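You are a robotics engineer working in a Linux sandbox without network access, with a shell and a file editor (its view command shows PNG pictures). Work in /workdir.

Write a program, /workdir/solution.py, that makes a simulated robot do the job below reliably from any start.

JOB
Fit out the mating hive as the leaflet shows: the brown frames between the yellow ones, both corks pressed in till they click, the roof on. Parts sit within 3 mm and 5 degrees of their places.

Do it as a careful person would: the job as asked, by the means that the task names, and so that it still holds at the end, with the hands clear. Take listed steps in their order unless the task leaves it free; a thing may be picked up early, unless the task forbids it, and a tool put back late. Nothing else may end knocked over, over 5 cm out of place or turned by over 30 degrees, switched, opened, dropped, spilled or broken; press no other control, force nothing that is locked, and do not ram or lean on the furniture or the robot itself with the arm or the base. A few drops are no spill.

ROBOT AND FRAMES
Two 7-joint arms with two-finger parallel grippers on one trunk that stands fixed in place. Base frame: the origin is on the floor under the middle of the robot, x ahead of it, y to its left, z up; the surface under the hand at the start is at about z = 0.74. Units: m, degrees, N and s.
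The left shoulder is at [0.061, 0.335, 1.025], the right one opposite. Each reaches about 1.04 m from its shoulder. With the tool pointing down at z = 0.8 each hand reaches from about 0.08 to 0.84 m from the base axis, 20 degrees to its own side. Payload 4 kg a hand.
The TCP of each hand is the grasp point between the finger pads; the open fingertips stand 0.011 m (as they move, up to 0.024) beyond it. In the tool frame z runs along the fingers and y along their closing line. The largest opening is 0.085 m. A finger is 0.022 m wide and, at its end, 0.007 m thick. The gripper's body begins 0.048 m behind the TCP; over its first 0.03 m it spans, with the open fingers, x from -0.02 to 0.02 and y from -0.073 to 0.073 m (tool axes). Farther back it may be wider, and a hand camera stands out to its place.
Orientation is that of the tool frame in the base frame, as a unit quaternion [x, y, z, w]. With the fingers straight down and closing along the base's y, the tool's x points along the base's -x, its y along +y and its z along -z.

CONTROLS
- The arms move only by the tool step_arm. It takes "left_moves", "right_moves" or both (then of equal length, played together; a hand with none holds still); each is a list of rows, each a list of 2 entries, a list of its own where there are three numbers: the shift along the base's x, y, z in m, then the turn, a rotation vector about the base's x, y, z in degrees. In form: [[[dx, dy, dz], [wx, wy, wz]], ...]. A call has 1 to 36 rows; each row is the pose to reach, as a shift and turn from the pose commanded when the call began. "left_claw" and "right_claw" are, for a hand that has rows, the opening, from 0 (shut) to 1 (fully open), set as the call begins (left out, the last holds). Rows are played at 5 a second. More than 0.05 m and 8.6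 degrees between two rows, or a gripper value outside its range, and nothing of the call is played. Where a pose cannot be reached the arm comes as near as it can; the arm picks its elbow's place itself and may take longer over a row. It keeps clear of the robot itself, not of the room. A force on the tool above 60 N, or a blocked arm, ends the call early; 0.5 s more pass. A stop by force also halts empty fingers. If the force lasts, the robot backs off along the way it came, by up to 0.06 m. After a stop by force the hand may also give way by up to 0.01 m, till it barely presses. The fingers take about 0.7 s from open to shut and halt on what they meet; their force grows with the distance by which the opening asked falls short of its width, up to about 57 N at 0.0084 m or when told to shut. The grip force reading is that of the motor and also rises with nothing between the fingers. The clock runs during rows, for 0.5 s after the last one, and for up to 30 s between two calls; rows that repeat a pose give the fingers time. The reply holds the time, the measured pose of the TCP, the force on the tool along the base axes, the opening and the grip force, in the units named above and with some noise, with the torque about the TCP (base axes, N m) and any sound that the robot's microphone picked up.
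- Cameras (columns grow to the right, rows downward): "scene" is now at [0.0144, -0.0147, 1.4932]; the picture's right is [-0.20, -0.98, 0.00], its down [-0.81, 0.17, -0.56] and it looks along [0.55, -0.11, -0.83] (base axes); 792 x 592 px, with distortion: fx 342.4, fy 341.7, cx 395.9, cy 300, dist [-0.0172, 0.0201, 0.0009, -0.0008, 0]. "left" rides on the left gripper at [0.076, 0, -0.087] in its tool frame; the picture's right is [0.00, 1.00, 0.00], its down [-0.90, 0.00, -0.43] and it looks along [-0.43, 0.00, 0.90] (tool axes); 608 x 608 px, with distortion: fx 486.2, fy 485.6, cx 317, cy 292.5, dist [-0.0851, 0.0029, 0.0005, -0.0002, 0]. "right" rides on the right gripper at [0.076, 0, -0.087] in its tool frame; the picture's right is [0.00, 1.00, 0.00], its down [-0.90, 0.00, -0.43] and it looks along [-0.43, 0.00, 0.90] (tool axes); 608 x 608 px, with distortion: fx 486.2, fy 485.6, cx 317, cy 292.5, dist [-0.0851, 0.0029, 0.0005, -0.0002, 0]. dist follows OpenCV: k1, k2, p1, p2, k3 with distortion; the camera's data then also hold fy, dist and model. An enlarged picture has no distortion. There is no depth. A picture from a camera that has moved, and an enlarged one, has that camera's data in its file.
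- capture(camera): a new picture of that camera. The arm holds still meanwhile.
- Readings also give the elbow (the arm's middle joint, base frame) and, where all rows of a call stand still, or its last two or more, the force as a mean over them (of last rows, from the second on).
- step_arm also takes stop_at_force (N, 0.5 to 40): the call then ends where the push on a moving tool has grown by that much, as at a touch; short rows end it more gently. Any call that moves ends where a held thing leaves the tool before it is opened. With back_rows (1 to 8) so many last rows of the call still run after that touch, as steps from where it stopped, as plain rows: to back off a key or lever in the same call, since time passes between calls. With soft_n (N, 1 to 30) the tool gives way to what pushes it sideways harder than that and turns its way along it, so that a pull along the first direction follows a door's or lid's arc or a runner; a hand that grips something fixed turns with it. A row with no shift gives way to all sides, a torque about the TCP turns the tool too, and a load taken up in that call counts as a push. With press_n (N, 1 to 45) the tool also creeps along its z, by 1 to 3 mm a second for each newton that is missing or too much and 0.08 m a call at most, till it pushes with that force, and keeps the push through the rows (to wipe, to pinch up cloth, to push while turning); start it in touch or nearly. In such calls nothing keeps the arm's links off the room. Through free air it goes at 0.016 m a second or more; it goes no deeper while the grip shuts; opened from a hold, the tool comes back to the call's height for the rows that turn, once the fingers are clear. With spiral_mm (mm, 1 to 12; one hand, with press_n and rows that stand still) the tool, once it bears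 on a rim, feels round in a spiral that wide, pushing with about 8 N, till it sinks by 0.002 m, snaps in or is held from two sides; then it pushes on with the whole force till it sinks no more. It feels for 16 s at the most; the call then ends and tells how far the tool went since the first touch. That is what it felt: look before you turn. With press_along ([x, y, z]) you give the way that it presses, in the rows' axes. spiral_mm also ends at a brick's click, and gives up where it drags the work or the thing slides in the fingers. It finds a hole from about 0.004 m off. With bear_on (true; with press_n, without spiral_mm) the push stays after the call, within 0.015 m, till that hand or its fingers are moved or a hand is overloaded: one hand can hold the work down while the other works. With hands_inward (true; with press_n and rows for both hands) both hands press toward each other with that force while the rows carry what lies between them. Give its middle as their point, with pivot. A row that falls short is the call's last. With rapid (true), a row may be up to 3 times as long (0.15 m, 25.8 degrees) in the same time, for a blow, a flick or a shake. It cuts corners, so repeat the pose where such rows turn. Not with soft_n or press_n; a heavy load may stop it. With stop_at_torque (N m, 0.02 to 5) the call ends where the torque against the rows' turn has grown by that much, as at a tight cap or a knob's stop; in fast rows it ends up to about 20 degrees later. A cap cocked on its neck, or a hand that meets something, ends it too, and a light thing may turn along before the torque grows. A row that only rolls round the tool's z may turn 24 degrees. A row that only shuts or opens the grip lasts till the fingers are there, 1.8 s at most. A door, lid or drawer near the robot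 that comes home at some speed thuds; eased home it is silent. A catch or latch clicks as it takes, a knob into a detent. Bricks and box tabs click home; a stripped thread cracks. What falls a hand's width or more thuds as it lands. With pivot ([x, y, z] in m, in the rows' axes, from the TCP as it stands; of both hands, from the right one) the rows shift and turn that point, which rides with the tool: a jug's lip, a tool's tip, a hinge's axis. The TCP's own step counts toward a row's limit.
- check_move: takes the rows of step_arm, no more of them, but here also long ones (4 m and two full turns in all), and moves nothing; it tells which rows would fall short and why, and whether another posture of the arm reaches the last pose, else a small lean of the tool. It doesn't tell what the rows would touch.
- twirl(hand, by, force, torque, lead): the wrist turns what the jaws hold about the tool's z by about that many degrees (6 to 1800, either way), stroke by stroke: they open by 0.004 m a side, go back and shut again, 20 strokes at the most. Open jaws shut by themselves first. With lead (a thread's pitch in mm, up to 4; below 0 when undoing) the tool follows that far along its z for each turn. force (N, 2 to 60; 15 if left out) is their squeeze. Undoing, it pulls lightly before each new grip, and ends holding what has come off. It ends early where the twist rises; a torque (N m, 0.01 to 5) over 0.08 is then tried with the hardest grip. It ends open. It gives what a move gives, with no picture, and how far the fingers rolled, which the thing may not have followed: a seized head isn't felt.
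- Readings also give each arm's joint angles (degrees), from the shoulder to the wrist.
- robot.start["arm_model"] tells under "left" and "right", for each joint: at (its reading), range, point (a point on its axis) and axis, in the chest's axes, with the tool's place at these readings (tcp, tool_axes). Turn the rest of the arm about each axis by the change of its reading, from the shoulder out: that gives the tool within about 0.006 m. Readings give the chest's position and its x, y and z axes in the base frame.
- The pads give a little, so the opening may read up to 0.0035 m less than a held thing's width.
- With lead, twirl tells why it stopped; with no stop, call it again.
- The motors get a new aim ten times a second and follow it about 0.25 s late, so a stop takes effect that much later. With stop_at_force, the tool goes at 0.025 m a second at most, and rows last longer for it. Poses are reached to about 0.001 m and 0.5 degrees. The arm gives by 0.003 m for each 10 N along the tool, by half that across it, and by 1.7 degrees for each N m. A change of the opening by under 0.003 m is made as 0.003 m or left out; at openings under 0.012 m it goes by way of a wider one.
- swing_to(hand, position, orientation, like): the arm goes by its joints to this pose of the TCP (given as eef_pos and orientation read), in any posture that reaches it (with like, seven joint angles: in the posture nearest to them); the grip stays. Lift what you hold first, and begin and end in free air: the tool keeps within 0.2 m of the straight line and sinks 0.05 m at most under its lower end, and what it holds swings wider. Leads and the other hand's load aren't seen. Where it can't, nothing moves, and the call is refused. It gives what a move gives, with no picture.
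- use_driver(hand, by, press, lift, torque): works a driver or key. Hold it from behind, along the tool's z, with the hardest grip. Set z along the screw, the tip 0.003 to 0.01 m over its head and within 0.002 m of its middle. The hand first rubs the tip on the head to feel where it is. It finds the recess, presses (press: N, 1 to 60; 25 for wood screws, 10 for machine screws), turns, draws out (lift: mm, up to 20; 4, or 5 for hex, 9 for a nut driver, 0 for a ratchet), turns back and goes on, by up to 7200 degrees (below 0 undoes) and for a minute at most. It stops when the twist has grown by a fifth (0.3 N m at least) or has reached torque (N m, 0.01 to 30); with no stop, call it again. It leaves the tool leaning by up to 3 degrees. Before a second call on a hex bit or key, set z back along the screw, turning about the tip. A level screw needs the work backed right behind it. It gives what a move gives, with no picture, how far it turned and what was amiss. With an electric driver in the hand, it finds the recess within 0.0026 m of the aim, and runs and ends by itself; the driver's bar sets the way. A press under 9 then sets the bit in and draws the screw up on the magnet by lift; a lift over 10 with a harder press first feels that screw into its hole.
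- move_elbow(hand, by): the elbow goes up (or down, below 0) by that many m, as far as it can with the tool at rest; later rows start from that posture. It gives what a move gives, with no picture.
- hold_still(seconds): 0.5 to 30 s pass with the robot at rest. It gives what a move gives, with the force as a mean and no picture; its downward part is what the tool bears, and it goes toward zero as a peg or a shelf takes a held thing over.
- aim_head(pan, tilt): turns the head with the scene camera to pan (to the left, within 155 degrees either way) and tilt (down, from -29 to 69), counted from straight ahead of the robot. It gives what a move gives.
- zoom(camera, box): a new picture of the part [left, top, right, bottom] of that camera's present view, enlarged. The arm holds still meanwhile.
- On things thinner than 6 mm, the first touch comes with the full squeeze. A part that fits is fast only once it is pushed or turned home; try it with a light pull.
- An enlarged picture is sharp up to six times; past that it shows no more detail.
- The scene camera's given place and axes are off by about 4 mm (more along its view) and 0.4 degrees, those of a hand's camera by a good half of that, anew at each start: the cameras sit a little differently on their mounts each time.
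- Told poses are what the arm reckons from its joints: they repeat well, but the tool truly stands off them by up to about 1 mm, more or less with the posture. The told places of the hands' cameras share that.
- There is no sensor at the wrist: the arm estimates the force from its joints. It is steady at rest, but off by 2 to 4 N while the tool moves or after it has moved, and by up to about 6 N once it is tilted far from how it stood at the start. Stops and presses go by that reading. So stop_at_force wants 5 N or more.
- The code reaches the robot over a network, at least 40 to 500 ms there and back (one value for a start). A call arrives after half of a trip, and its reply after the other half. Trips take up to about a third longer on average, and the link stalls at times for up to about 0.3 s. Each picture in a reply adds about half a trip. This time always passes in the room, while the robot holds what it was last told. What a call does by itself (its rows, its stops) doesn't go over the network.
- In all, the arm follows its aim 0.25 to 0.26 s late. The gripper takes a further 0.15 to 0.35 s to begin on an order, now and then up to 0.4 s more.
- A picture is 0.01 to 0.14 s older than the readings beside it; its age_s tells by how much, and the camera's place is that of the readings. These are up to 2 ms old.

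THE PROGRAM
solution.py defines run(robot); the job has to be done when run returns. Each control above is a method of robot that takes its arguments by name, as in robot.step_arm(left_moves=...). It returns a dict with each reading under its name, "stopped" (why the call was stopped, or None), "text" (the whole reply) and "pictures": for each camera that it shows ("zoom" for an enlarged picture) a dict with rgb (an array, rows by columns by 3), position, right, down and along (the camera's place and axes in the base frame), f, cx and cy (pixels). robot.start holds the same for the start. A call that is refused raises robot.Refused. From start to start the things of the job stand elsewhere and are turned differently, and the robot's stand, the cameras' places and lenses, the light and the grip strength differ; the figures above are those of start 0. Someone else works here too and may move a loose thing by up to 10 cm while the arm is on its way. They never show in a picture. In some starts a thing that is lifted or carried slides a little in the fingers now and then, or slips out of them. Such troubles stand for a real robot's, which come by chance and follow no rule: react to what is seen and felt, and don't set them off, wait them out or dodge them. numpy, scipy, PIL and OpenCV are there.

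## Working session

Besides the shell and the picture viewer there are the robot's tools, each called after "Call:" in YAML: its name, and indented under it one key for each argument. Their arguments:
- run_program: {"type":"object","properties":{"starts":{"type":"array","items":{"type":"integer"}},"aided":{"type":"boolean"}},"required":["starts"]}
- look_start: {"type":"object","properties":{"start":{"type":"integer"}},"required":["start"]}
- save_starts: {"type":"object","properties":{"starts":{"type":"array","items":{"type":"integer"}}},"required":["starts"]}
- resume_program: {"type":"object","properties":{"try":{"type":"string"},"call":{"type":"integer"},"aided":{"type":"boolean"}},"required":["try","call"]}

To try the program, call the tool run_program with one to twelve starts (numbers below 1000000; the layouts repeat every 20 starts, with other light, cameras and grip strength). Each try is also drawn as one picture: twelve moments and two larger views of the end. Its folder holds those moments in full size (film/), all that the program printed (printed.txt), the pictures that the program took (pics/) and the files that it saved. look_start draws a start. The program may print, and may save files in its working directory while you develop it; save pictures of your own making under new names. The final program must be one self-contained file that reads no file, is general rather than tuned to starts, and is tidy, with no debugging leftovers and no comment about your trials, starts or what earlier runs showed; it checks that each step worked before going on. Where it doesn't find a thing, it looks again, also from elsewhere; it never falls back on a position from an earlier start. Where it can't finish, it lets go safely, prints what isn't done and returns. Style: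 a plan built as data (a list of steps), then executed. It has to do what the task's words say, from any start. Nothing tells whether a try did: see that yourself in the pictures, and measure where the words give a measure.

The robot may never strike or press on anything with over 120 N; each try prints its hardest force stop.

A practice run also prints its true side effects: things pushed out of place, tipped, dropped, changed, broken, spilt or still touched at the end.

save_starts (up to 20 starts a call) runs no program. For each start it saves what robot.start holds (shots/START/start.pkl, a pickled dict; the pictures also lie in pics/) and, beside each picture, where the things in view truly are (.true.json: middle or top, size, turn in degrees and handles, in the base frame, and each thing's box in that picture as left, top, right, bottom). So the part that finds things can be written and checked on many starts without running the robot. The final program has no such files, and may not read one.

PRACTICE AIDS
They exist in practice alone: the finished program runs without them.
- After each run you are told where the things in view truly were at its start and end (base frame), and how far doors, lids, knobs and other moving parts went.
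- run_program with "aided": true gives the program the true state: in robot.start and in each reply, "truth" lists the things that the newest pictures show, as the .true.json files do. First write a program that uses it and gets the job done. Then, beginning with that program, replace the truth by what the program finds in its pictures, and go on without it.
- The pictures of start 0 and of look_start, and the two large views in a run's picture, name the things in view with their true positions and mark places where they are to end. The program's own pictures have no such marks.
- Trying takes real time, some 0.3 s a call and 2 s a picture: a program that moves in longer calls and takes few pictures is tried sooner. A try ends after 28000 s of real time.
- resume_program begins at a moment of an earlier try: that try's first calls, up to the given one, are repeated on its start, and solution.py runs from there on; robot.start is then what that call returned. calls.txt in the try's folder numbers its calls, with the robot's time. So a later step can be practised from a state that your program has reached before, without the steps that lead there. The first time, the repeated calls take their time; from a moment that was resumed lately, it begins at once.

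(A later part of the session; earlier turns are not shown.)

```bash
cd /workdir && cat src/58_bench.py src/50_world.py; ls runs/028_start123 runs/028_start123/pics | head -40
```

```text
# ---------------------------------------------------------------------------------------------
# Keeping track of the table
# ---------------------------------------------------------------------------------------------

COARSE, FINE = (4.0, 2.0, 1.0, 0.5, 0.3), (1.5, 0.8, 0.4, 0.3)
SURVEY = [((x, y, TABLE + 0.05), radius) for x, radius in ((0.33, 0.22), (0.72, 0.25)) for y in (0.44, 0, -0.44)]
TOUR = [(x, y, TABLE) for x in (0.69, 0.4) for y in (0.0, 0.38, -0.38)]
SCENE_NUDGE, HAND_NUDGE = (1.0, 1.0, 1.5, 0.05, 0.05, 0.05), (0.4, 0.4, 0.4, 0.04, 0.04, 0.04)
SCENE_MOUNT, HAND_MOUNT = (4, 4, 7, 0.4, 0.4, 0.4), (3, 3, 4, 0.3, 0.3, 0.3)


def around(point, reach):
    return np.array(point[:2]) - reach, np.array(point[:2]) + reach


class Bench:
    """The things on the table, and the ways of seeing where they are."""

    def __init__(self, rig, things):
        self.rig, self.things = rig, things
        self.area = None

    def others(self, *but, even_lost=False):
        """The things whose places are known, without the given ones and what those bear."""
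        return [thing for thing in self.things if thing.known and not set(but) & set(thing.stack)
                and (even_lost or not any(bearer.lost for bearer in thing.stack))]

    def laden(self, thing):
        """The shape of a thing together with all that it bears."""
        def solids(bearer, T):
            return [solid for part in self.things if part.carrier is bearer and not part.lost
                    for solid in [s.unpainted_at(T @ part.offset) for s in part.shape.solids] + solids(part, T @ part.offset)]

        load = solids(thing, np.eye(4))
        return Shape(thing.shape.solids + load) if load else thing.shape

    def travel(self, hand, goal):
        """Take a hand and its load to a pose in free air, over everything else."""
        if not is_near(hand.aim, goal, 2 * MM, 1):
            load = [thing for thing in self.things if thing.carrier is hand]
            obstacles = placed(self.others(*load, even_lost=True))
            hand.move(*way(hand, goal, [(thing.shape, thing.offset) for thing in load], obstacles))

    def park(self, *but):
        """Get the hands out of the way, except the given ones."""
        for hand in self.rig.hands:
            if hand in but or apart(hand.pose, hand.home)[0] < 0.02 and not hand.tangled:
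                continue
            try:
                self.travel(hand, hand.home)
            except Trouble:
                if not hand.tangled:
                    raise
            if hand.grip is None or hand.tangled:
                hand.swing_home()

    def overlook(self, point, distance, hand=None, side=0):
        """A picture of a point from above, by the given hand or else by the nearest empty one."""
        def vantage(tilt, turned):
            T = pointing_down(heading(point - hand.shoulder) + turned, tilt)
            return pose(point - apply(T @ CAMERA_IN_TOOL, (0, 0, distance))) @ T

        point = np.array(point)
        hand = hand or min(self.rig.hands, key=lambda h: (h.grip is not None, np.linalg.norm(point - h.shoulder)))
        stances = [(abs(tilt - 12) / 40 + abs(less) / 60, vantage(tilt, side * (1 - less / 90)))
                   for tilt in range(-4, 50, 8) for less in (0, 30, 60)]
        self.park(hand)
        self.travel(hand, min(stances, key=lambda stance: stance[0] + hand.strain(stance[1]))[1])
        if hand.grip is None and hand.gap < FULL_GAP - 5 * MM:
            hand.set_gap(FULL_GAP)
        return self.rig.capture(hand.name)

    def overview(self):
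        self.park()
        return self.rig.capture("scene")

    def survey(self):
        self.park()
        return [self.rig.zoom(point, radius) for point, radius in SURVEY]

    def measure(self, things, views, tolerances=FINE, more=()):
        """Fit things to views.  Gives the evidence for each."""
        for view in views:
            view.nudge = np.eye(4)
        unknowns = [thing.unknown() for thing in things] + list(more)
        unknowns += [Unknown(view, "nudge", SCENE_NUDGE if view.camera == "scene" else HAND_NUDGE) for view in views]
        rest = [thing for thing in self.others() if thing not in things]
        matches = fit(things, views, unknowns, rest, tolerances)
        return [evidence(thing, views, [t for t in rest + things if t is not thing], [m for m in matches if m.thing is thing])
                for thing in things]

    def best_fit(self, things, views, guesses):
        """Fit things from each guess (the first thing's pose, tolerances) until one is beyond doubt; keep the best."""
        start, results = [thing.offset for thing in things], []
        for T, tolerances in guesses:
            for thing, offset in zip(things, start):
                thing.offset = offset
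            things[0].pose = T
            results.append((self.measure(things, views, tolerances), [thing.pose for thing in things]))
            if min(results[-1][0]) > BEYOND_DOUBT:
                break
        scores, poses = max(results, key=lambda result: sum(result[0]))
        scores = [score + BENEFIT_OF_DOUBT * isinstance(thing.carrier, Thing) for thing, score in zip(things, scores)]
        for thing, T, offset, score in zip(things, poses, start, scores):
            thing.offset = offset
            if score > CONVINCING:
                thing.pose = T
        return scores

    def search(self, thing, views, patch, change=None):
        return Search(thing, self.laden(thing), views, self.others(thing), patch, change)

    def accept(self, thing, sighting, better_than=CONVINCING):
        """Take a thing to be where it was sighted, if the evidence is good enough.  Tells whether it is."""
        if sighting.score > better_than:
            thing.carrier, thing.offset, thing.lie, thing.lost = None, sighting.pose, sighting.lie, False
        return sighting.score > better_than

    def shows(self, view, thing):
        """Whether a view would show a fair bit of a thing's outline."""
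        return Match(thing, view, placed(self.others(thing)), 1 * MM).count > 30

    def confirm(self, thing, views):
        """Measure a thing, and what it rests in, in fresh views; if it has been moved, search round about."""
        things = thing.stack[::-1]
        base = things[0]
        scores = self.best_fit(things, views, [(base.pose, FINE), (base.pose, COARSE)])
        if scores[0] < BEYOND_DOUBT and base.flat:
            sighting = self.search(base, views[:1], around(base.middle, 0.13)).on_table([base.lie])
            if self.accept(base, sighting, max(CONVINCING, scores[0] + 0.08)):
                scores = self.best_fit(things, views, [(base.pose, FINE)])
        if scores[-1] < CONVINCING:
            doubtful = next(t for t, score in zip(things, scores) if score < CONVINCING)
            doubtful.lost = True
            raise Trouble(f"the {doubtful.name} is not where it was")

    def sight(self, thing, views, fresh, patch, change, hint=None):
        """The best sighting of a thing in a patch: where it has been or belongs, on the table, or leaning anywhere."""
        search = self.search(thing, views, patch, change)
        best = max(search.at([base.pose @ offset for base, offset in thing.haunts], likely=True),
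                   *(search.on_table(thing.kind.lies if thing.seat else [thing.lie], [view]) for view in fresh))
        if not thing.seat:
            return best
        best = max(best, search.at([T for T in (best.pose, hint) if T is not None]))
        if best.score > BEYOND_DOUBT + 0.15 * (hint is not None):
            return best
        return max(best, *(search.anyhow(view) for view in fresh))

    def look_for(self, thing, point, change):
        """Look for a thing round a point, and then closely at what may be it.  Gives the best sighting."""
        point = np.array([*point[:2], TABLE + 0.04])
        self.park()
        views = [self.rig.zoom(point, 0.22), self.overlook(point, 0.44)]
        for other in self.others(thing):
            if other.flat and np.linalg.norm(other.middle - point) < 0.25:
                self.best_fit([other], views, [(other.pose, FINE), (other.pose, COARSE)])
        sighting = self.sight(thing, views, views, around(point, 0.18), change)
        if sighting.score < FAINT:
            return sighting
        middle = apply(sighting.pose, thing.shape.middle)
        views.append(self.overlook(middle, 0.26 + thing.shape.radius / 2, side=70))
        return self.sight(thing, views, views[-1:], around(middle, 0.04), change, sighting.pose)

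    def recover(self, thing):
        """Find a thing that has fallen, been moved or is hidden: at the likely places first, then everywhere."""
        def elsewhere():
            lies = thing.kind.lies if thing.known and thing.seat else thing.kind.lies[:1]
            sighting = self.search(thing, self.survey(), WHOLE_TABLE, change).on_table(lies)
            if sighting.score > FAINT:
                yield sighting.pose[:3, 3]
            yield from (other.middle for other in self.others(thing) if other.kind in (HIVE, HOLDER))
            yield from TOUR

        likely, change, best = [thing.middle] if thing.known else [], None, Sighting()
        if thing.backdrop:
            before, former = thing.backdrop
            change = Change(before, self.overview(), (thing.shape, former), placed(self.others(thing)))
            likely = list(itertools.islice(change.centres(thing.shape.radius), 3)) + likely
        for number, point in enumerate(likely):
            if best.score < PLAIN and all(np.linalg.norm((point - other)[:2]) > 0.08 for other in likely[:number]):
                best = max(best, self.look_for(thing, point, change))
        if not self.accept(thing, best) and not any(self.accept(thing, self.look_for(thing, p, change)) for p in elsewhere()):
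            thing.vain_searches += 1
            raise Trouble(f"the {thing.name} is nowhere to be seen")

    def locate(self, things, views):
        """Find things as they are laid out: with the scene camera, or else with the hands' cameras."""
        def missing():
            return [thing for thing in things if thing.lost or not thing.known]

        for thing in missing():
            self.accept(thing, self.search(thing, views, WHOLE_TABLE).on_table(thing.kind.lies[:1]))
        for point in TOUR:
            if missing():
                view = self.overlook(point, 0.46)
                for thing in missing():
                    self.accept(thing, self.search(thing, [view], around(point, 0.28)).on_table(thing.kind.lies[:1]))

    def calibrate(self, hand, hive):
        """Learn how a hand's camera truly sits, from three sides of the hive."""
        views = [self.overlook(hive.middle, 0.34, hand, side) for side in (-75, 0, 75)]
        learn_cast(views, self.others())
        mount, results = views[0].mount, []
        for start in (hive.pose, hive.pose @ turn("z", 180)):
            hive.pose, mount.error = start, np.eye(4)
            self.measure([hive], views, (8.0, 6.0) + COARSE, [Unknown(mount, "error", HAND_MOUNT)])
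            results.append((min(self.measure([hive], [view], FINE[-1:])[0] for view in views), hive.pose, mount.error))
        score, hive.pose, mount.error = max(results, key=lambda result: result[0])
        if score < CONVINCING:
            hive.lost, mount.error = True, np.eye(4)
            raise Trouble("the hive is not where it was")

    def calibrate_scene(self, hive):
        """Learn how the scene camera truly sits, now that the hands have measured the hive."""
        self.park()
        view = self.rig.zoom(hive.middle, 0.15)
        view.mount.error = np.eye(4)
        matches = fit([hive], [view], [Unknown(view.mount, "error", SCENE_MOUNT)], self.others(hive), (8.0, 6.0) + COARSE)
        if evidence(hive, [view], self.others(hive), matches) < CONVINCING or apart(np.eye(4), view.mount.error)[1] > 1.5:
            hive.lost, view.mount.error = True, np.eye(4)
            raise Trouble("the hive is not where it was")

    def tell_apart(self, frames, views):
        """Give the frames, brown ones first, the places in the holder at which their labels are least yellow."""
        def blueness(offset):
            label = apply(frames[0].carrier.pose @ offset, [(0, y * MM, 102 * MM) for y in range(-15, 16, 5)])
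            view = min(views, key=lambda v: np.abs(v.project(label[3]) / v.size - 0.5).max())
            return np.median(view.tint(view.colours(view.project(label)[None]))[0, :, 1])

        for frame, offset in zip(frames, sorted((frame.offset for frame in frames), key=blueness, reverse=True)):
            frame.offset = offset


# ---------------------------------------------------------------------------------------------
# Where things are
# ---------------------------------------------------------------------------------------------

FAINT, CONVINCING, PLAIN, BEYOND_DOUBT = 0.18, 0.33, 0.44, 0.55
BENEFIT_OF_DOUBT = 0.1


class Thing:
    """A thing that lies flat on the table (in one of its lies), leans anywhere, or has a carrier (a hand or a thing)."""

    def __init__(self, name, kind):
        self.name, self.kind, self.shape = name, kind, kind.shape
        self.carrier = None
        self.offset = None
        self.lie = kind.lies[0]
        self.lost = False
        self.seat = None
        self.haunts = []
        self.backdrop = None
        self.mishaps = []
        self.vain_searches = 0
        self.slid = np.zeros(3)

    @property
    def known(self):
        return self.offset is not None and (not isinstance(self.carrier, Thing) or self.carrier.known)

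    @property
    def pose(self):
        return self.offset if self.carrier is None else self.carrier.pose @ self.offset

    @pose.setter
    def pose(self, T):
        self.offset = T if self.carrier is None else inverse(self.carrier.pose) @ T

    @property
    def held(self):
        return isinstance(self.carrier, Hand)

    @property
    def stack(self):
        """The thing itself and those that bear it, down to the one on the table or in a hand."""
        return [self] + (self.carrier.stack if isinstance(self.carrier, Thing) else [])

    def pass_to(self, carrier):
        T = self.pose
        self.carrier = carrier
        self.pose = T

    @property
    def middle(self):
        return apply(self.pose, self.shape.middle)

    @property
    def fitted(self):
        return self.carrier is self.seat.base and not self.lost and self.seat.is_filled_by(self)

    @property
    def flat(self):
        return self.carrier is None and self.lie is not None

    def cost_of(self, grasp):
        """What speaks against a grasp: its own cost, and that it has failed on this thing."""
        return (grasp.cost + sum(mishap.grasp is grasp for mishap in self.mishaps)) / 2

    def on_table(self, spread, height=0.7):
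        """The thing's pose as an unknown, given that it rests on the table."""
        flat = self.pose @ inverse(self.lie)
        expected = shift(*flat[:2, 3], TABLE) @ turn("z", heading(flat[:, 0])) @ self.lie
        yaw = np.degrees(spread * MM / self.shape.radius) if self.kind.symmetry or abs(self.lie[2, 2]) < 0.99 else 0.01
        tilt = np.degrees(0.3 * MM / self.shape.radius)
        return Unknown(self, "offset", (spread, spread, height, tilt, tilt, yaw), inverse(self.lie), expected)

    def unknown(self):
        """The thing's pose as an unknown, with the freedom that the table, the fingers or its seat leave it."""
        if self.flat:
            return self.on_table(6)
        if not self.held:
            mm, degrees = (2, 1.5) if self.carrier else (10, 8)
            return Unknown(self, "offset", (mm, mm, mm, degrees, degrees, degrees if self.kind.symmetry else 0.01),
                           pose(self.shape.middle))
        grip = self.carrier.grip
        skew = 5 if grip.swivel else 0.7
        spin = 4 if len(grip.grasp.hold.spins) > 1 else skew
        return Unknown(self, "offset", (3, 0.4, 3, skew, 4, spin), grip.grasp.pinch, grip.in_hand)


def placed(things):
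    return [(thing.shape, thing.pose) for thing in things]


def evidence(thing, views, others, matches):
    """How well the views bear out that the thing is where it is taken to be, from 0 to 1."""
    share, count = agreement(matches, 1.0)
    return share * min(1.0, count / 30) * paint_agreement(thing, views, others) ** 0.5


def learn_cast(views, others):
    """The table's tint is known, so what a camera makes of it gives that camera's colour cast."""
    tints = []
    spots = np.array([(x, y, TABLE) for x in np.arange(0.3, 0.8, 0.01) for y in np.arange(-0.5, 0.5, 0.01)])
    for view in views:
        local = apply(inverse(view.pose), spots)
        local = local[view.inside(view.pixels(local)) & (local[:, 2] > 0.1)]
        _, body, _, _ = cast_rays(view.pose, local / local[:, 2:], [(t.shape, t.pose) for t in others] + view.blockers)
        if np.any(body < 0):
            tints.extend(tint(view.colours(view.pixels(local[body < 0])[None])[0]))
    if len(tints) > 100:
        views[0].mount.cast = np.median(tints, axis=0) - TABLE_TINT


@dataclass
class Sighting:
    """Where a thing may be, and the evidence for that."""
    score: float = 0.0
    pose: np.ndarray = None
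    lie: np.ndarray = None

    def __lt__(self, other):
        return self.score + 0.03 * (self.lie is not None) < other.score + 0.03 * (other.lie is not None)


class Search:
    """A search of a patch for a thing of a shape, among other things whose places are known."""

    def __init__(self, thing, shape, views, others, patch, change):
        self.kind, self.shape, self.views, self.others = thing.kind, shape, views, others
        self.patch, self.change = patch, change
        self.novelties = {view: novelty(view, others) for view in views}

    def room(self, T):
        """How far the shape at a pose is from what is nearest to it; below zero where it would cut into it."""
        return min(lowest([(self.shape, T)]) - TABLE, clearance([(self.shape, T)], placed(self.others)))

    def tried(self, T, lie, roughness=(), views=None):
        trial = Thing("", self.kind)
        trial.shape, trial.offset, trial.lie = self.shape, T, lie
        near = [view for view in views or self.views if view.inside(view.project(trial.middle), -60)]
        for tolerances in (roughness + (2,), (1.2, 0.7)):
            matches = fit([trial], near, [trial.unknown()], self.others, tolerances)
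        for match in matches:
            column, row = match.start.round().astype(int).T
            match.line.weights *= self.novelties[match.view][row, column]
        score = evidence(trial, near, self.others, matches)
        if self.kind is FEEDER:
            score *= 1 - np.clip(blotchiness(trial, near, self.others) - 0.04, 0, 0.2)
        if self.change:
            allowed = self.change.allows(apply(trial.pose, self.shape.skeleton))
            score *= np.minimum(allowed / Change.UNSEEN, 1).mean() ** 2
            score *= min(1.0, 0.7 + 0.45 * self.change.explained_by(self.shape, trial.pose))
        return Sighting(score, trial.pose, lie)

    def best(self, sightings):
        """The best of some sightings; one that floats, cuts into a neighbour or is a twin seen again counts less."""
        twins = [other.middle for other in self.others if abs(other.shape.radius - self.shape.radius) < 1 * MM]
        sightings = [s for s in sightings if s.score > 0.1
                     and all(np.linalg.norm(apply(s.pose, self.shape.middle) - twin) > 15 * MM for twin in twins)]
        for sighting in sightings:
            sighting.score *= np.exp(-(max(abs(self.room(sighting.pose)) / MM - 3, 0) / 10) ** 2)
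        return max(sightings, default=Sighting())

    def yaws(self, lie, cell):
        first, last = self.kind.headings or (0, self.kind.symmetry if abs(lie[2, 2]) > 0.999 else 360)
        return np.linspace(first, last, int(np.radians(last - first) * self.shape.radius / (2 * cell)) + 1, endpoint=False)

    def at(self, places, likely=False):
        """The best sighting round some poses; where it is likely to be, it gets the benefit of the doubt."""
        best = self.best(self.tried(T, None, (4,)) for T in places)
        if likely and best.score and min(apart(T, best.pose)[0] for T in places) < 6 * MM:
            best.score += BENEFIT_OF_DOUBT
        return best

    def on_table(self, lies, charted=None):
        """Try some lies all over the patch, in the given views or else in all of them."""
        cell = float(np.clip(self.shape.radius / 22, 2 * MM, 5 * MM))
        chart = Chart(charted or self.views, self.novelties, self.change, self.patch, self.shape, cell)
        best = self.best(self.tried(T, lie, (1.2 * cell / MM, 0.7 * cell / MM)) for lie in lies
                         for _, T in chart.search(lie, TABLE, self.yaws(lie, cell), 5) if self.room(T) > -12 * MM)
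        if best.pose is None or self.kind.headings:
            return best
        return max(best, self.best([self.tried(best.pose @ inverse(best.lie) @ turn("z", 180) @ best.lie, best.lie)]))

    def anyhow(self, view):
        """Try all attitudes and heights in one view, and the likeliest of them in all views."""
        cell = max(2 * MM, self.shape.radius / 16)
        chart = Chart([view], self.novelties, self.change, self.patch, self.shape, cell)
        hints = [hint for lie in self.kind.attitudes for height in (0.0, 0.042, 0.084, 0.126)
                 for hint in chart.search(lie, TABLE + height, self.yaws(lie, cell), 2)]
        likely = (T for _, T in sorted(hints, key=lambda hint: -hint[0]) if abs(self.room(T)) < 25 * MM)
        rough = [self.tried(T, None, (1.5 * cell / MM, cell / MM), [view]) for T in itertools.islice(likely, 220)]
        distinct = []
        for sighting in sorted(rough, reverse=True):
            if not any(is_near(sighting.pose, T, 4 * MM, 3) for T in distinct):
                distinct.append(sighting.pose)
        return self.best(self.tried(T, None, (5, 3)) for T in distinct[:16])
runs/028_start123:
calls.txt
film
film.png
fits.pkl
log.txt
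pics
printed.txt
solution.py

runs/028_start123/pics:
1000_zoom.json
1000_zoom.png
1004_right.json
1004_right.png
1005_zoom.json
1005_zoom.png
1010_right.json
1010_right.png
1011_zoom.json
1011_zoom.png
1015_right.json
1015_right.png
1016_zoom.json
1016_zoom.png
1020_right.json
1020_right.png
1021_zoom.json
1021_zoom.png
1025_right.json
1025_right.png
1026_zoom.json
1026_zoom.png
1030_right.json
1030_right.png
1031_zoom.json
1031_zoom.png
1035_right.json
1035_right.png
1036_zoom.json
```

```bash
cd /workdir && ls runs/028_start123/pics/*.png | sed 's/.*\///' | sort -n | awk '{printf "%s ", $0}' | cut -c1-3500; echo; grep -n "first cork" runs/025_start123/log.txt | head -40 | cut -c1-200
```

```text
869_scene.png 871_scene.png 874_right.png 875_zoom.png 898_right.png 899_zoom.png 903_scene.png 907_right.png 910_right.png 916_right.png 917_zoom.png 921_right.png 922_zoom.png 926_right.png 927_zoom.png 931_right.png 932_zoom.png 936_right.png 937_zoom.png 941_right.png 942_zoom.png 947_right.png 948_zoom.png 952_right.png 953_zoom.png 957_right.png 958_zoom.png 962_right.png 963_zoom.png 968_right.png 969_zoom.png 973_right.png 974_zoom.png 979_right.png 980_zoom.png 984_right.png 985_zoom.png 989_right.png 990_zoom.png 994_right.png 995_zoom.png 999_right.png 1000_zoom.png 1004_right.png 1005_zoom.png 1010_right.png 1011_zoom.png 1015_right.png 1016_zoom.png 1020_right.png 1021_zoom.png 1025_right.png 1026_zoom.png 1030_right.png 1031_zoom.png 1035_right.png 1036_zoom.png 1042_right.png 1043_zoom.png 1047_right.png 1048_zoom.png 1052_right.png 1053_zoom.png 1057_right.png 1058_zoom.png 1062_right.png 1063_zoom.png 1067_right.png 1068_zoom.png 1073_right.png 1074_zoom.png 1078_right.png 1079_zoom.png 1083_right.png 1084_zoom.png 1088_right.png 1089_zoom.png 1093_right.png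 1094_zoom.png 1098_right.png 1099_zoom.png 1104_right.png 1105_zoom.png 1108_right.png 1109_zoom.png 1112_right.png 1113_zoom.png 1119_right.png 1120_zoom.png 1125_scene.png 1129_right.png 1133_right.png 1140_right.png 1141_zoom.png 1145_right.png 1146_zoom.png 1150_right.png 1151_zoom.png 1155_right.png 1156_zoom.png 1160_right.png 1161_zoom.png 1165_right.png 1166_zoom.png 1171_right.png 1172_zoom.png 1176_right.png 1177_zoom.png 1181_right.png 1182_zoom.png 1186_right.png 1187_zoom.png 1191_right.png 1192_zoom.png 1196_right.png 1197_zoom.png 

39:   search25 on_table first cork 0.67 (275,-85,751) yaw 180 up(0.00,0.00,1.00) e(-0.6,-0.2,-0.0) 2.0s
555:   fit143 tol1.5 first cork 0.59 mv0.3/0.1 e(-0.3,-0.1,0.0)
691:   fit182 tol1.5 first cork 0.63 mv1.2/0.0 e(-1.5,-0.2,0.1)
788:===== first cork cpu 585
789:  > take first cork left cost 0.7 (0, 0, 16) tilt 0 strain 0.0 crowd 0.0 drop 0 swivel 0
794:   fit214 tol1.5 first cork 0.57 mv0.9/0.1 e(-1.5,0.7,-0.1)
797:   fit215 tol1.5 first cork 0.54 mv0.5/0.2 e(-1.1,0.7,-0.3)
798:   fit216 tol4 first cork 0.54 mv0.5/0.2 e(-1.1,0.7,-0.3)
799:   search217 on_table first cork 0.54 (275,-84,751) yaw 180 up(0.00,0.00,1.00) e(-1.1,0.6,-0.1) 0.3s
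803:===== first cork cpu 589
804:  > put first cork left cost 0.7 (0, 0, 16) tilt 0 strain 0.3 crowd 0.4 drop 0 swivel 0
806:   fit218 tol1.5 first cork 0.60 mv0.5/3.8 e(-1.1,-0.5,-1.1) inhand(-0.1,0.2,0.4,0.0,3.8,0.0)
808:   fit220 tol0.8 hive 0.70 mv0.1/0.0 e(0.0,-0.7,-0.0)/-0.4 | crown board 0.77 mv0.1/0.0 e(-0.2,-0.6,-0.8)/-0.4 | first cork 0.61 mv0.1/0.2 e(-1.0,-0.4,-1.1) inhand(-0.1,0.2,0.4,0.0,3.7,0.0)
810:   fit221 tol1.5 first cork 0.59 mv0.3/0.4 e(-0.5,-0.8,-0.6) inhand(-0.4,0.2,0.5,-0.0,4.0,0.0)
812:   fit223 tol0.8 hive 0.74 mv0.2/0.0 e(0.2,-0.7,-0.0)/-0.5 | crown board 0.78 mv0.2/0.0 e(0.2,-0.7,-0.3)/-0.5 | first cork 0.59 mv0.1/0.0 e(-0.4,-0.8,-0.5) inhand(-0.3,0.2,0.5,-0.0,4.0,0.0)
814:   fit224 tol1.5 first cork 0.58 mv1.1/0.3 e(-1.8,-1.2,-0.9) inhand(-1.1,0.2,1.2,0.0,3.7,0.0)
816:   fit226 tol0.8 hive 0.77 mv0.1/0.0 e(0.1,-1.0,-0.0)/-0.5 | crown board 0.79 mv0.2/0.0 e(-0.4,-0.8,-0.6)/-0.4 | first cork 0.58 mv0.1/0.0 e(-1.8,-1.1,-0.8) inhand(-1.0,0.1,1.1,0.0,3.7,0.0)
820:   fit227 tol1.5 hive 0.68 mv0.5/0.1 e(-0.3,-0.8,-0.2)/-0.4 | crown board 0.74 mv1.0/0.6 e(-1.0,0.1,-0.4)/0.1 | first cork 0.59 mv2.7/0.8 e(-0.8,-0.2,-0.2)
821:===== done first cork False miss 2.0 mm 1.0 deg
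822:===== first cork cpu 592
825:   fit228 tol1.5 hive 0.58 mv0.4/0.1 e(-0.4,-0.5,-0.0)/-0.2 | crown board 0.76 mv0.5/0.1 e(-0.7,0.3,-0.1)/0.0 | first cork 0.54 mv0.9/0.3 e(-0.4,0.2,0.6)
826:   fit229 tol4 hive 0.58 mv0.4/0.2 e(-0.2,-0.5,-0.0)/-0.2 | crown board 0.76 mv0.5/0.1 e(-0.7,0.3,-0.1)/-0.0 | first cork 0.54 mv0.9/0.3 e(-0.4,0.2,0.6)
843:   fit230 tol1.5 hive 0.66 mv0.4/0.1 e(-0.5,-0.5,-0.0)/-0.0 | crown board 0.76 mv0.4/0.1 e(-0.9,-0.5,-0.4)/-0.0 | first cork 0.58 mv1.2/0.3 e(0.2,-0.4,0.6)
844:===== done first cork True miss 1.7 mm 1.6 deg
```

```bash
cd /workdir && python3 -c "
from PIL import Image
names=['874_right','875_zoom','898_right','899_zoom','916_right','917_zoom']
ims=[Image.open(f'runs/028_start123/pics/{n}.png').convert('RGB').resize((520,520)) for n in names]
W=Image.new('RGB',(1560,1040))
for i,im in enumerate(ims): W.paste(im,((i%3)*520,(i//3)*520))
W.save('/tmp/show.png')"; sed -n 800,870p runs/025_start123/log.txt | cut -c1-200
```

```text
#735 t1681 L n16 d(0.4,-0.1,-25.2) force=8.0 at(276,-84,775) err(0.6,0.2,-0.3) 0.4deg F(-1,2,3) gap46.8
#736 t1682 L n1 d(0.0,0.0,0.0) claw=0.0 at(276,-84,775) err(0.4,0.1,-0.0) 0.2deg F(-0,2,3) gap31.9
#737 t1684 L n7 d(0.0,0.0,40.0)  at(275,-84,816) err(-0.2,-0.2,0.8) 0.3deg F(-0,1,-0) gap31.9
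===== first cork cpu 589
  > put first cork left cost 0.7 (0, 0, 16) tilt 0 strain 0.3 crowd 0.4 drop 0 swivel 0
#738 t1691 L n29 d(180.4,-97.6,119.1)  at(456,-182,935) err(0.4,-0.6,0.9) 0.3deg F(-0,2,0) gap31.9 j(-111,-65,-105,43,-62,99,-47)
   fit218 tol1.5 first cork 0.60 mv0.5/3.8 e(-1.1,-0.5,-1.1) inhand(-0.1,0.2,0.4,0.0,3.8,0.0)
   fit219 tol1.5 hive 0.70 mv1.1/0.6 e(0.0,-0.7,-0.1)/-0.4 | crown board 0.78 mv1.0/0.4 e(-0.1,-0.7,-0.7)/-0.4
   fit220 tol0.8 hive 0.70 mv0.1/0.0 e(0.0,-0.7,-0.0)/-0.4 | crown board 0.77 mv0.1/0.0 e(-0.2,-0.6,-0.8)/-0.4 | first cork 0.61 mv0.1/0.2 e(-1.0,-0.4,-1.1) inhand(-0.1,0.2,0.4,0.0,3.7,0.0)
#742 t1694 L n1 d(0.6,0.3,-0.2)  at(456,-182,934) err(-0.8,-0.8,-0.1) 0.3deg F(0,1,0) gap31.9
   fit221 tol1.5 first cork 0.59 mv0.3/0.4 e(-0.5,-0.8,-0.6) inhand(-0.4,0.2,0.5,-0.0,4.0,0.0)
   fit222 tol1.5 hive 0.74 mv0.4/0.1 e(0.3,-0.9,0.0)/-0.5 | crown board 0.78 mv0.7/0.3 e(0.2,-0.9,-0.3)/-0.5
   fit223 tol0.8 hive 0.74 mv0.2/0.0 e(0.2,-0.7,-0.0)/-0.5 | crown board 0.78 mv0.2/0.0 e(0.2,-0.7,-0.3)/-0.5 | first cork 0.59 mv0.1/0.0 e(-0.4,-0.8,-0.5) inhand(-0.3,0.2,0.5,-0.0,4.0,0.0)
#746 t1700 L n16 d(0.6,-0.1,-20.7) force=8.0 at(456,-182,914) err(-0.3,-0.4,-0.0) 0.2deg F(-1,2,3) gap31.9
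   fit224 tol1.5 first cork 0.58 mv1.1/0.3 e(-1.8,-1.2,-0.9) inhand(-1.1,0.2,1.2,0.0,3.7,0.0)
   fit225 tol1.5 hive 0.77 mv0.5/0.0 e(0.1,-1.2,-0.1)/-0.5 | crown board 0.78 mv0.7/0.2 e(-0.4,-1.0,-0.6)/-0.4
   fit226 tol0.8 hive 0.77 mv0.1/0.0 e(0.1,-1.0,-0.0)/-0.5 | crown board 0.79 mv0.2/0.0 e(-0.4,-0.8,-0.6)/-0.4 | first cork 0.58 mv0.1/0.0 e(-1.8,-1.1,-0.8) inhand(-1.0,0.1,1.1,0.0,3.7,0.0)
#750 t1705 L n12 d(0.2,0.1,-14.1) force=8.0 at(457,-181,902) err(0.1,0.4,2.2) 0.6deg F(-2,1,6) gap31.9
#751 t1706 L n1 d(0.0,0.0,0.0) claw=0.44 at(457,-182,900) err(-0.0,0.1,-0.4) 0.1deg F(-2,2,2) gap37.2
#752 t1708 L n7 d(0.0,0.0,80.0)  at(456,-181,980) err(-0.5,0.6,0.1) 0.2deg F(-0,1,-0) gap37.2
   fit227 tol1.5 hive 0.68 mv0.5/0.1 e(-0.3,-0.8,-0.2)/-0.4 | crown board 0.74 mv1.0/0.6 e(-1.0,0.1,-0.4)/0.1 | first cork 0.59 mv2.7/0.8 e(-0.8,-0.2,-0.2)
===== done first cork False miss 2.0 mm 1.0 deg
===== first cork cpu 592
  > press
#756 t1711 L n3 d(-0.5,-0.6,1.7)  at(456,-182,981) err(0.2,0.2,-0.2) 0.4deg F(-0,3,2) gap37.2
   fit228 tol1.5 hive 0.58 mv0.4/0.1 e(-0.4,-0.5,-0.0)/-0.2 | crown board 0.76 mv0.5/0.1 e(-0.7,0.3,-0.1)/0.0 | first cork 0.54 mv0.9/0.3 e(-0.4,0.2,0.6)
   fit229 tol4 hive 0.58 mv0.4/0.2 e(-0.2,-0.5,-0.0)/-0.2 | crown board 0.76 mv0.5/0.1 e(-0.7,0.3,-0.1)/-0.0 | first cork 0.54 mv0.9/0.3 e(-0.4,0.2,0.6)
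#760 t1714 L n1 d(0.0,0.0,0.0) claw=0.0 at(456,-182,982) err(0.1,0.2,-0.0) 0.3deg F(-0,3,2) gap0.0
#761 t1716 L n3 d(0.4,0.2,-57.2)  at(457,-182,923) err(-0.2,-0.3,-1.1) 0.2deg F(-0,4,2) gap0.0
#762 t1719 L n14 d(0.0,0.1,-19.8) force=8.0 at(457,-182,912) err(0.1,-0.5,7.4) 0.2deg F(1,3,3) gap0.0 STOP stopped in row 14 (left hand): the force on the tool changed by as much as was asked; the com
#763 t1720 L n3 d(0.2,-0.1,-2.0)  at(457,-182,912) err(-0.1,0.2,1.9) 0.2deg F(1,3,6) gap0.0
#764 t1721 L n3 d(0.1,-0.1,-2.0)  at(457,-182,912) err(-0.2,0.3,3.5) 0.1deg F(0,4,8) gap0.0
#765 t1722 L n3 d(0.1,0.0,-2.0)  at(457,-182,912) err(-0.3,0.3,5.4) 0.2deg F(-0,4,11) gap0.0
#766 t1724 L n3 d(0.0,0.1,-2.0)  at(457,-182,912) err(-0.3,0.1,7.4) 0.3deg F(-0,4,14) gap0.0
#767 t1725 L n3 d(-0.0,0.2,-2.0)  at(457,-182,911) err(-0.3,-0.1,9.3) 0.3deg F(-1,5,17) gap0.0
#768 t1726 L n3 d(-0.1,0.2,-2.0)  at(457,-182,911) err(-0.2,-0.3,11.3) 0.4deg F(-2,6,19) gap0.0
#769 t1727 L n3 d(-0.2,0.3,-2.0)  at(457,-182,911) err(-0.0,-0.5,13.3) 0.6deg F(-1,5,22) gap0.0
#770 t1728 L n3 d(-0.2,0.2,-2.0)  at(457,-182,911) err(0.3,-0.6,15.2) 0.7deg F(-2,5,25) gap0.0
#771 t1730 L n3 d(-0.2,0.3,-2.0)  at(457,-182,911) err(0.3,-0.9,17.2) 0.8deg F(-1,5,27) gap0.0
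#772 t1731 L n3 d(-0.1,0.3,-2.0)  at(457,-182,911) err(0.4,-1.3,19.1) 0.8deg F(-2,6,31) gap0.0
#773 t1732 L n3 d(-0.3,0.3,-2.0)  at(457,-182,910) err(0.4,-1.2,20.2) 0.9deg F(-2,5,31) gap0.0 {'heard': 'snap'}
#774 t1734 L n9 d(0.0,0.0,82.2)  at(456,-180,972) err(-0.3,0.4,-0.0) 0.3deg F(-0,4,0) gap0.0
#775 t1736 L n1 d(0.0,0.0,0.0) claw=1.0 at(456,-180,972) err(-0.2,0.3,-0.4) 0.2deg F(0,4,0) gap85.3
   fit230 tol1.5 hive 0.66 mv0.4/0.1 e(-0.5,-0.5,-0.0)/-0.0 | crown board 0.76 mv0.4/0.1 e(-0.9,-0.5,-0.4)/-0.0 | first cork 0.58 mv1.2/0.3 e(0.2,-0.4,0.6)
===== done first cork True miss 1.7 mm 1.6 deg
===== second cork cpu 593
  > take second cork left cost 0.4 (0, 0, 16) tilt 0 strain 0.0 crowd 0.0 drop 0 swivel 0
#779 t1745 L n22 d(-176.1,730.5,147.8)  at(280,551,1119) err(0.4,0.9,-0.8) 0.1deg F(-1,1,0) gap85.3 j(-97,2,-53,92,1,87,24)
#780 t1748 swing_to left
#783 t1751 L n1 d(0.0,0.0,0.0) claw=0.55 at(280,550,1120) err(0.0,0.0,0.0) 0.0deg F(-1,2,2) gap47.1
#784 t1756 L n22 d(21.0,-735.3,-194.3)  at(301,-186,925) err(-0.4,-0.5,-0.4) 0.1deg F(0,4,1) gap47.1 j(-92,-50,-125,68,-40,80,53)
   fit231 tol1.5 second cork 0.56 mv1.6/0.1 e(-1.4,0.2,-0.0)
#787 t1765 L n36 d(-1.5,0.6,-123.5) force=8.0 at(300,-185,802) err(0.1,-0.1,0.2) 0.1deg F(1,3,2) gap47.1 j(-92,-58,-129,77,-46,66,58)
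#788 t1766 L n1 d(-0.0,0.0,-1.5) force=8.0 at(300,-185,801) err(0.0,0.0,0.3) 0.1deg F(1,3,2) gap47.1
   fit232 tol1.5 second cork 0.57 mv0.3/0.1 e(-1.1,0.3,-0.2)
#791 t1771 L n16 d(0.3,0.0,-25.2) force=8.0 at(300,-184,775) err(-0.2,0.2,-0.1) 0.2deg F(1,2,3) gap47.1
#792 t1773 L n1 d(0.0,0.0,0.0) claw=0.0 at(300,-184,775) err(-0.1,0.2,0.2) 0.3deg F(1,2,3) gap31.9
#793 t1775 L n7 d(0.0,0.0,40.0)  at(300,-184,816) err(-0.1,0.1,0.5) 0.1deg F(-0,3,0) gap31.9
===== second cork cpu 595
  > put second cork left cost 0.4 (0, 0, 16) tilt 0 strain 0.0 crowd 0.4 drop 0 swivel 0
#794 t1776 L n5 d(7.2,7.3,150.0)  at(307,-177,965) err(-0.3,-0.1,-0.1) 0.4deg F(-2,1,2) gap31.9 j(-93,-48,-122,66,-39,85,46)
#795 t1778 L n3 d(21.7,22.0,0.0) claw=0.55 at(328,-155,965) err(-0.2,-0.1,-0.5) 0.3deg F(-0,2,1) gap47.1 {'heard': 'thud'}
#796 t1778 L n1 d(0.0,0.0,0.0) claw=0.55 at(328,-155,965) err(-0.2,-0.1,-0.4) 0.2deg F(-0,2,1) gap47.1
#797 t1780 L n4 d(0.0,0.0,0.0)  at(328,-155,965) err(-0.1,-0.1,-0.2) 0.1deg F(-0,2,1) gap47.1
#798 t1781 L n1 d(0.0,0.0,0.0) claw=0.0 at(328,-155,965) err(-0.1,-0.1,-0.2) 0.1deg F(-0,2,1) gap0.0
PRINT second cork: DEV DROP
===== second cork cpu 595
#799 t1786 L n21 d(-48.5,705.3,154.9)  at(280,551,1120) err(-0.3,0.6,0.4) 0.3deg F(0,2,2) gap0.0 j(-73,0,-27,92,0,87,25)
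#800 t1788 swing_to left
   change 211 marks (371,-138,745)
#804 t1795 R n14 d(130.6,436.6,-13.2)  at(410,-115,1107) err(0.1,-1.2,-0.3) 0.2deg F(0,0,-1) gap18.0 j(-4,7,-40,91,6,72,-5)
```

View /tmp/show.png

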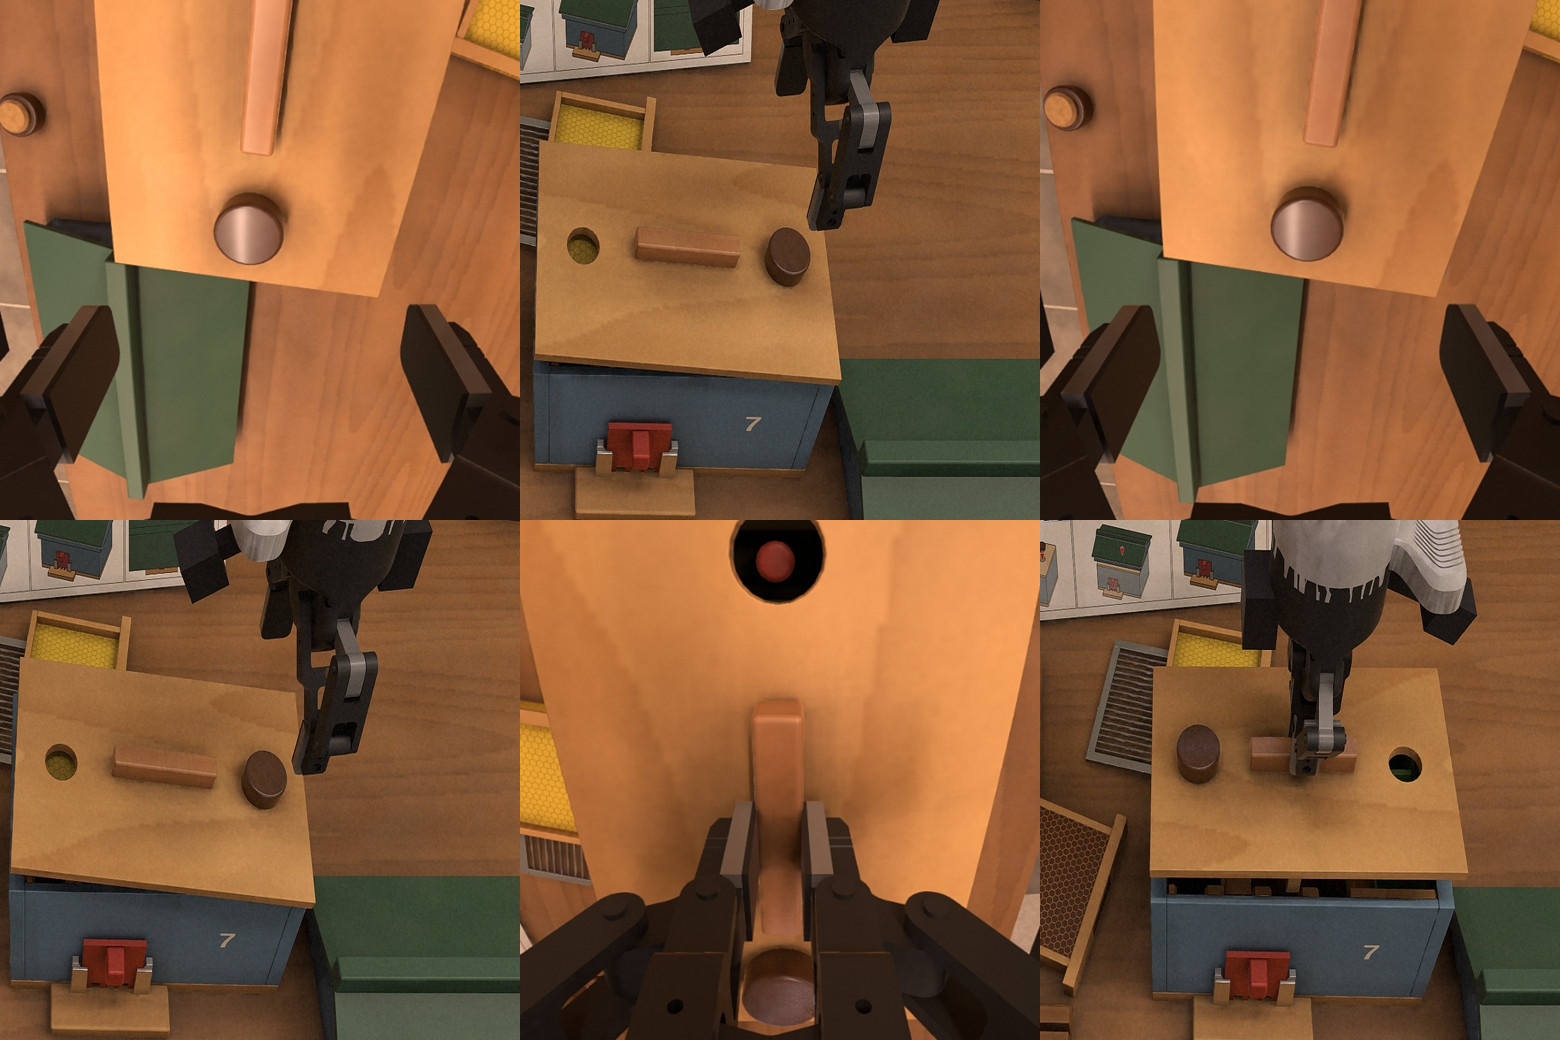

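```bash
cd /workdir && cat build.sh && ./build.sh && cat dev/harness.py | head -150 && wc -l solution.py
```

```text
#!/bin/bash
# build.sh [extra files]: dev build with harness;  build.sh final: the plain program
cd /workdir
if [ "$1" = final ]; then cat src/*.py > solution.py; else cat src/*.py dev/harness.py "$@" > solution.py; fi
python3 -c "import ast;ast.parse(open('solution.py').read())" && wc -l solution.py
2644 solution.py


# ===== development harness (not part of the final program) =====
import pickle, time, traceback, builtins
LOG = []; FITS = []; PICS = []; TRUTH = {}; STATE = {}
TRUE_NAME = {"hive": "mating hive", "roof": "hive roof", "feeder": "syrup feeder", "float": "feeder float", "first cork": "feed hole cork",
             "second cork": "feed hole cork", "first brown frame": "comb frame", "second brown frame": "comb frame",
             "first yellow frame": "foundation frame", "second yellow frame": "foundation frame"}
def log(*a): LOG.append(" ".join(str(x) for x in a))
def print(*a):
    log("PRINT", *a); builtins.print("[%d]" % STATE.get("calls", 0), " ".join(a).split("stopped in row")[0][:60], "slip" * ("left the tool" in a[0]))
def f1(v, k=1): return "(" + ",".join(("%." + str(k) + "f") % x for x in v) + ")"
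_call = Rig.call
def call(self, control, **kw):
    before = {h.name: h.aim for h in self.hands}
    try: r = _call(self, control, **kw)
    except Trouble as t:
        log("REFUSED", t); raise
    STATE["calls"] = STATE.get("calls", 0) + 1
    if r.get("truth") and r.get("pictures"):
        tr = r["truth"]; tr = tr.get("things", tr) if isinstance(tr, dict) else tr
        TRUTH["now"] = tr
    s = "#%d t%.0f %s" % (STATE["calls"], self.reading["time_s"], control)
    if control == "step_arm":
        h = [h for h in self.hands if h.name + "_moves" in kw][0]; rows = kw[h.name + "_moves"]
        goal = pose(before[h.name][:3, 3] + rows[-1][0], Rotation.from_rotvec(rows[-1][1], degrees=True).as_matrix() @ before[h.name][:3, :3])
        s = s[:-8] + "%s n%d d%s %s at%s err%s %.1fdeg F%s gap%.1f" % (h.name[0].upper(), len(rows), f1(np.array(rows[-1][0]) / MM), " ".join("%s=%s" % (k.split("_")[-1], np.round(v, 2)) for k, v in kw.items() if "moves" not in k),
             f1(h.pose[:3, 3] / MM, 0), f1((h.pose - goal)[:3, 3] / MM), apart(h.pose, goal)[1], f1(h.read("wrist_force"), 0), h.gap / MM)
        if len(rows) > 3 and np.linalg.norm(rows[-1][0]) > 0.1: s += " j" + f1(h.read("joint angles"), 0)
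        if r["stopped"]: s += " STOP " + str(r["stopped"])
        extra = {k: v for k, v in r.items() if not k.startswith(("left", "right", "chest", "head")) and k not in ("time_s", "stopped", "text", "pictures", "truth") and not k.startswith("stopped")}
        if extra: s += " " + str(extra)
        if "press_n" in kw and not STATE.get("told"): STATE["told"] = 1; s += "\n" + r["text"]
    elif control == "hold_still" and kw["seconds"] == 0.5 or control in ("capture", "zoom"): return r
    else: s += " " + str(kw.get("camera", kw.get("hand", "")))
    log(s); return r
Rig.call = call
_view = Rig.view
def view(self, camera, picture):
    v = _view(self, camera, picture); v.index = len(PICS)
    PICS.append(dict(camera=camera, call=STATE["calls"], reading={k: x for k, x in self.reading.items() if k not in ("pictures", "text")}, truth=TRUTH.get("now")))
    return v
Rig.view = view
def off_truth(t):
    c = [x for x in TRUTH.get("now") or [] if x["name"] == TRUE_NAME.get(t.name, t.name)]
    if not c: return ""
    x = min(c, key=lambda x: np.linalg.norm(np.array(x["centre"]) - t.middle))
    return " e" + f1((t.middle - x["centre"]) / MM) + ("/%.1f" % (wrap(2 * (heading(t.pose[:, 0]) - x["yaw"])) / 2) if t.kind.symmetry else "")
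_measure = Bench.measure
def snapshot(bench): return [(t.name, t.pose, getattr(t.carrier, "name", None), t.lie) for t in bench.things if t.known]
def measure(self, things, views, tolerances=FINE, more=()):
    before = [t.pose for t in things]; snap = snapshot(self)
    sc = _measure(self, things, views, tolerances, more)
    FITS.append(dict(names=[t.name for t in things], before=snap, state=snapshot(self), views=[(v.index, v.nudge, v.mount.error, v.mount.cast) for v in views]))
    def one(t, b, s):
        out = "%s %.2f mv%.1f/%.1f%s" % (t.name, s, np.linalg.norm(apply(b, t.shape.middle) - t.middle) / MM, apart(b, t.pose)[1], off_truth(t))
        if t.held:
            g = t.carrier.grip.grasp; six = twist(inverse(g.pinch) @ g.tool @ t.offset @ g.pinch)
            out += " inhand" + f1(np.r_[six[:3] / MM, np.degrees(six[3:])])
        return out
    log("   fit%d tol%g" % (len(FITS) - 1, tolerances[0]), " | ".join(one(*x) for x in zip(things, before, sc)))
    return sc
Bench.measure = measure
_change = Change.__init__
def change_init(self, before, after, former, known):
    _change(self, before, after, former, known); self.record = (before.index, after.index, former[1])
    log("   change", "%.0f marks" % (self.weight * len(self.marks)), *[f1(c / MM, 0) for c in itertools.islice(self.centres(former[0].radius), 3)])
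Change.__init__ = change_init
_bsearch = Bench.search
def bsearch(self, thing, views, patch, change=None):
    s = _bsearch(self, thing, views, patch, change); s.name = thing.name; s.number = len(FITS)
    FITS.append(dict(names=[thing.name], before=snapshot(self), state=snapshot(self), patch=patch, change=change and change.record, haunts=[b.pose @ o for b, o in thing.haunts if b.known], views=[(v.index, v.nudge, v.mount.error, v.mount.cast) for v in views]))
    return s
Bench.search = bsearch
def _tell_search(name):
    inner = getattr(Search, name)
    def outer(self, *a, **k):
        t0 = time.process_time(); r = inner(self, *a, **k); where = ""
        if r.pose is not None:
            t = Thing(self.name, self.kind); t.offset = r.pose
            where = f1(t.middle / MM, 0) + " yaw %.0f up" % heading(r.pose[:, 0]) + f1(r.pose[2, :3], 2) + off_truth(t)
            FITS[self.number].setdefault("found", []).append((name, r.score, r.pose))
        if r.score > 0.1 or name == "anyhow": log("   search%d" % self.number, name, self.name, "%.2f" % r.score, where, "%.1fs" % (time.process_time() - t0))
        return r
    setattr(Search, name, outer)
for _n in ("at", "on_table", "anyhow"): _tell_search(_n)
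_advance = Fitter.advance
def advance(self, part):
    log("=====", part.name, "cpu %.0f" % time.process_time()); _advance(self, part)
    if part.known and part.seat.base.known and part.carrier is part.seat.base:
        log("===== done", part.name, part.fitted, "miss %.1f mm %.1f deg" % (part.seat.miss(part)[0] / MM, part.seat.miss(part)[1]))
Fitter.advance = advance
_route = route
def route(*a):
    r = _route(*a); STATE["route"] = r; return r
def _tell(name):
    inner = getattr(Fitter, name)
    def outer(self, o, *a):
        log("  >", name, o.part.name, o.hand.name, "cost %.1f" % STATE["route"].cost, o.grasp.hold.point, "tilt %.0f strain %.1f crowd %.1f drop %.0f swivel %d" % (np.degrees(np.arccos(-o.tool[2, 2].clip(-1, 1))), o.strain, o.__dict__.get("crowding", -1), o.drop / MM, o.swivel))
        return inner(self, o, *a)
    setattr(Fitter, name, outer)
_tell("take"); _tell("put"); _tell("slide")
def _tell2(name):
    inner = getattr(Fitter, name)
    def outer(self, *a):
        log("  >", name); return inner(self, *a)
    setattr(Fitter, name, outer)
for _n in ("hand_over", "set_aside", "press"): _tell2(_n)
_run = run
def run(robot):
    t0 = time.process_time()
    try: _run(robot)
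    except Exception:
        builtins.print('CRASH', traceback.format_exc()[-200:] if "dev stop" not in traceback.format_exc() else "(dev stop)"); log(traceback.format_exc())
    finally:
        log("cpu %.0f s" % (time.process_time() - t0))
        open("log.txt", "w").write("\n".join(LOG) + "\n")
        pickle.dump(dict(fits=FITS, pics=PICS), open("fits.pkl", "wb"))
2644 solution.py
```

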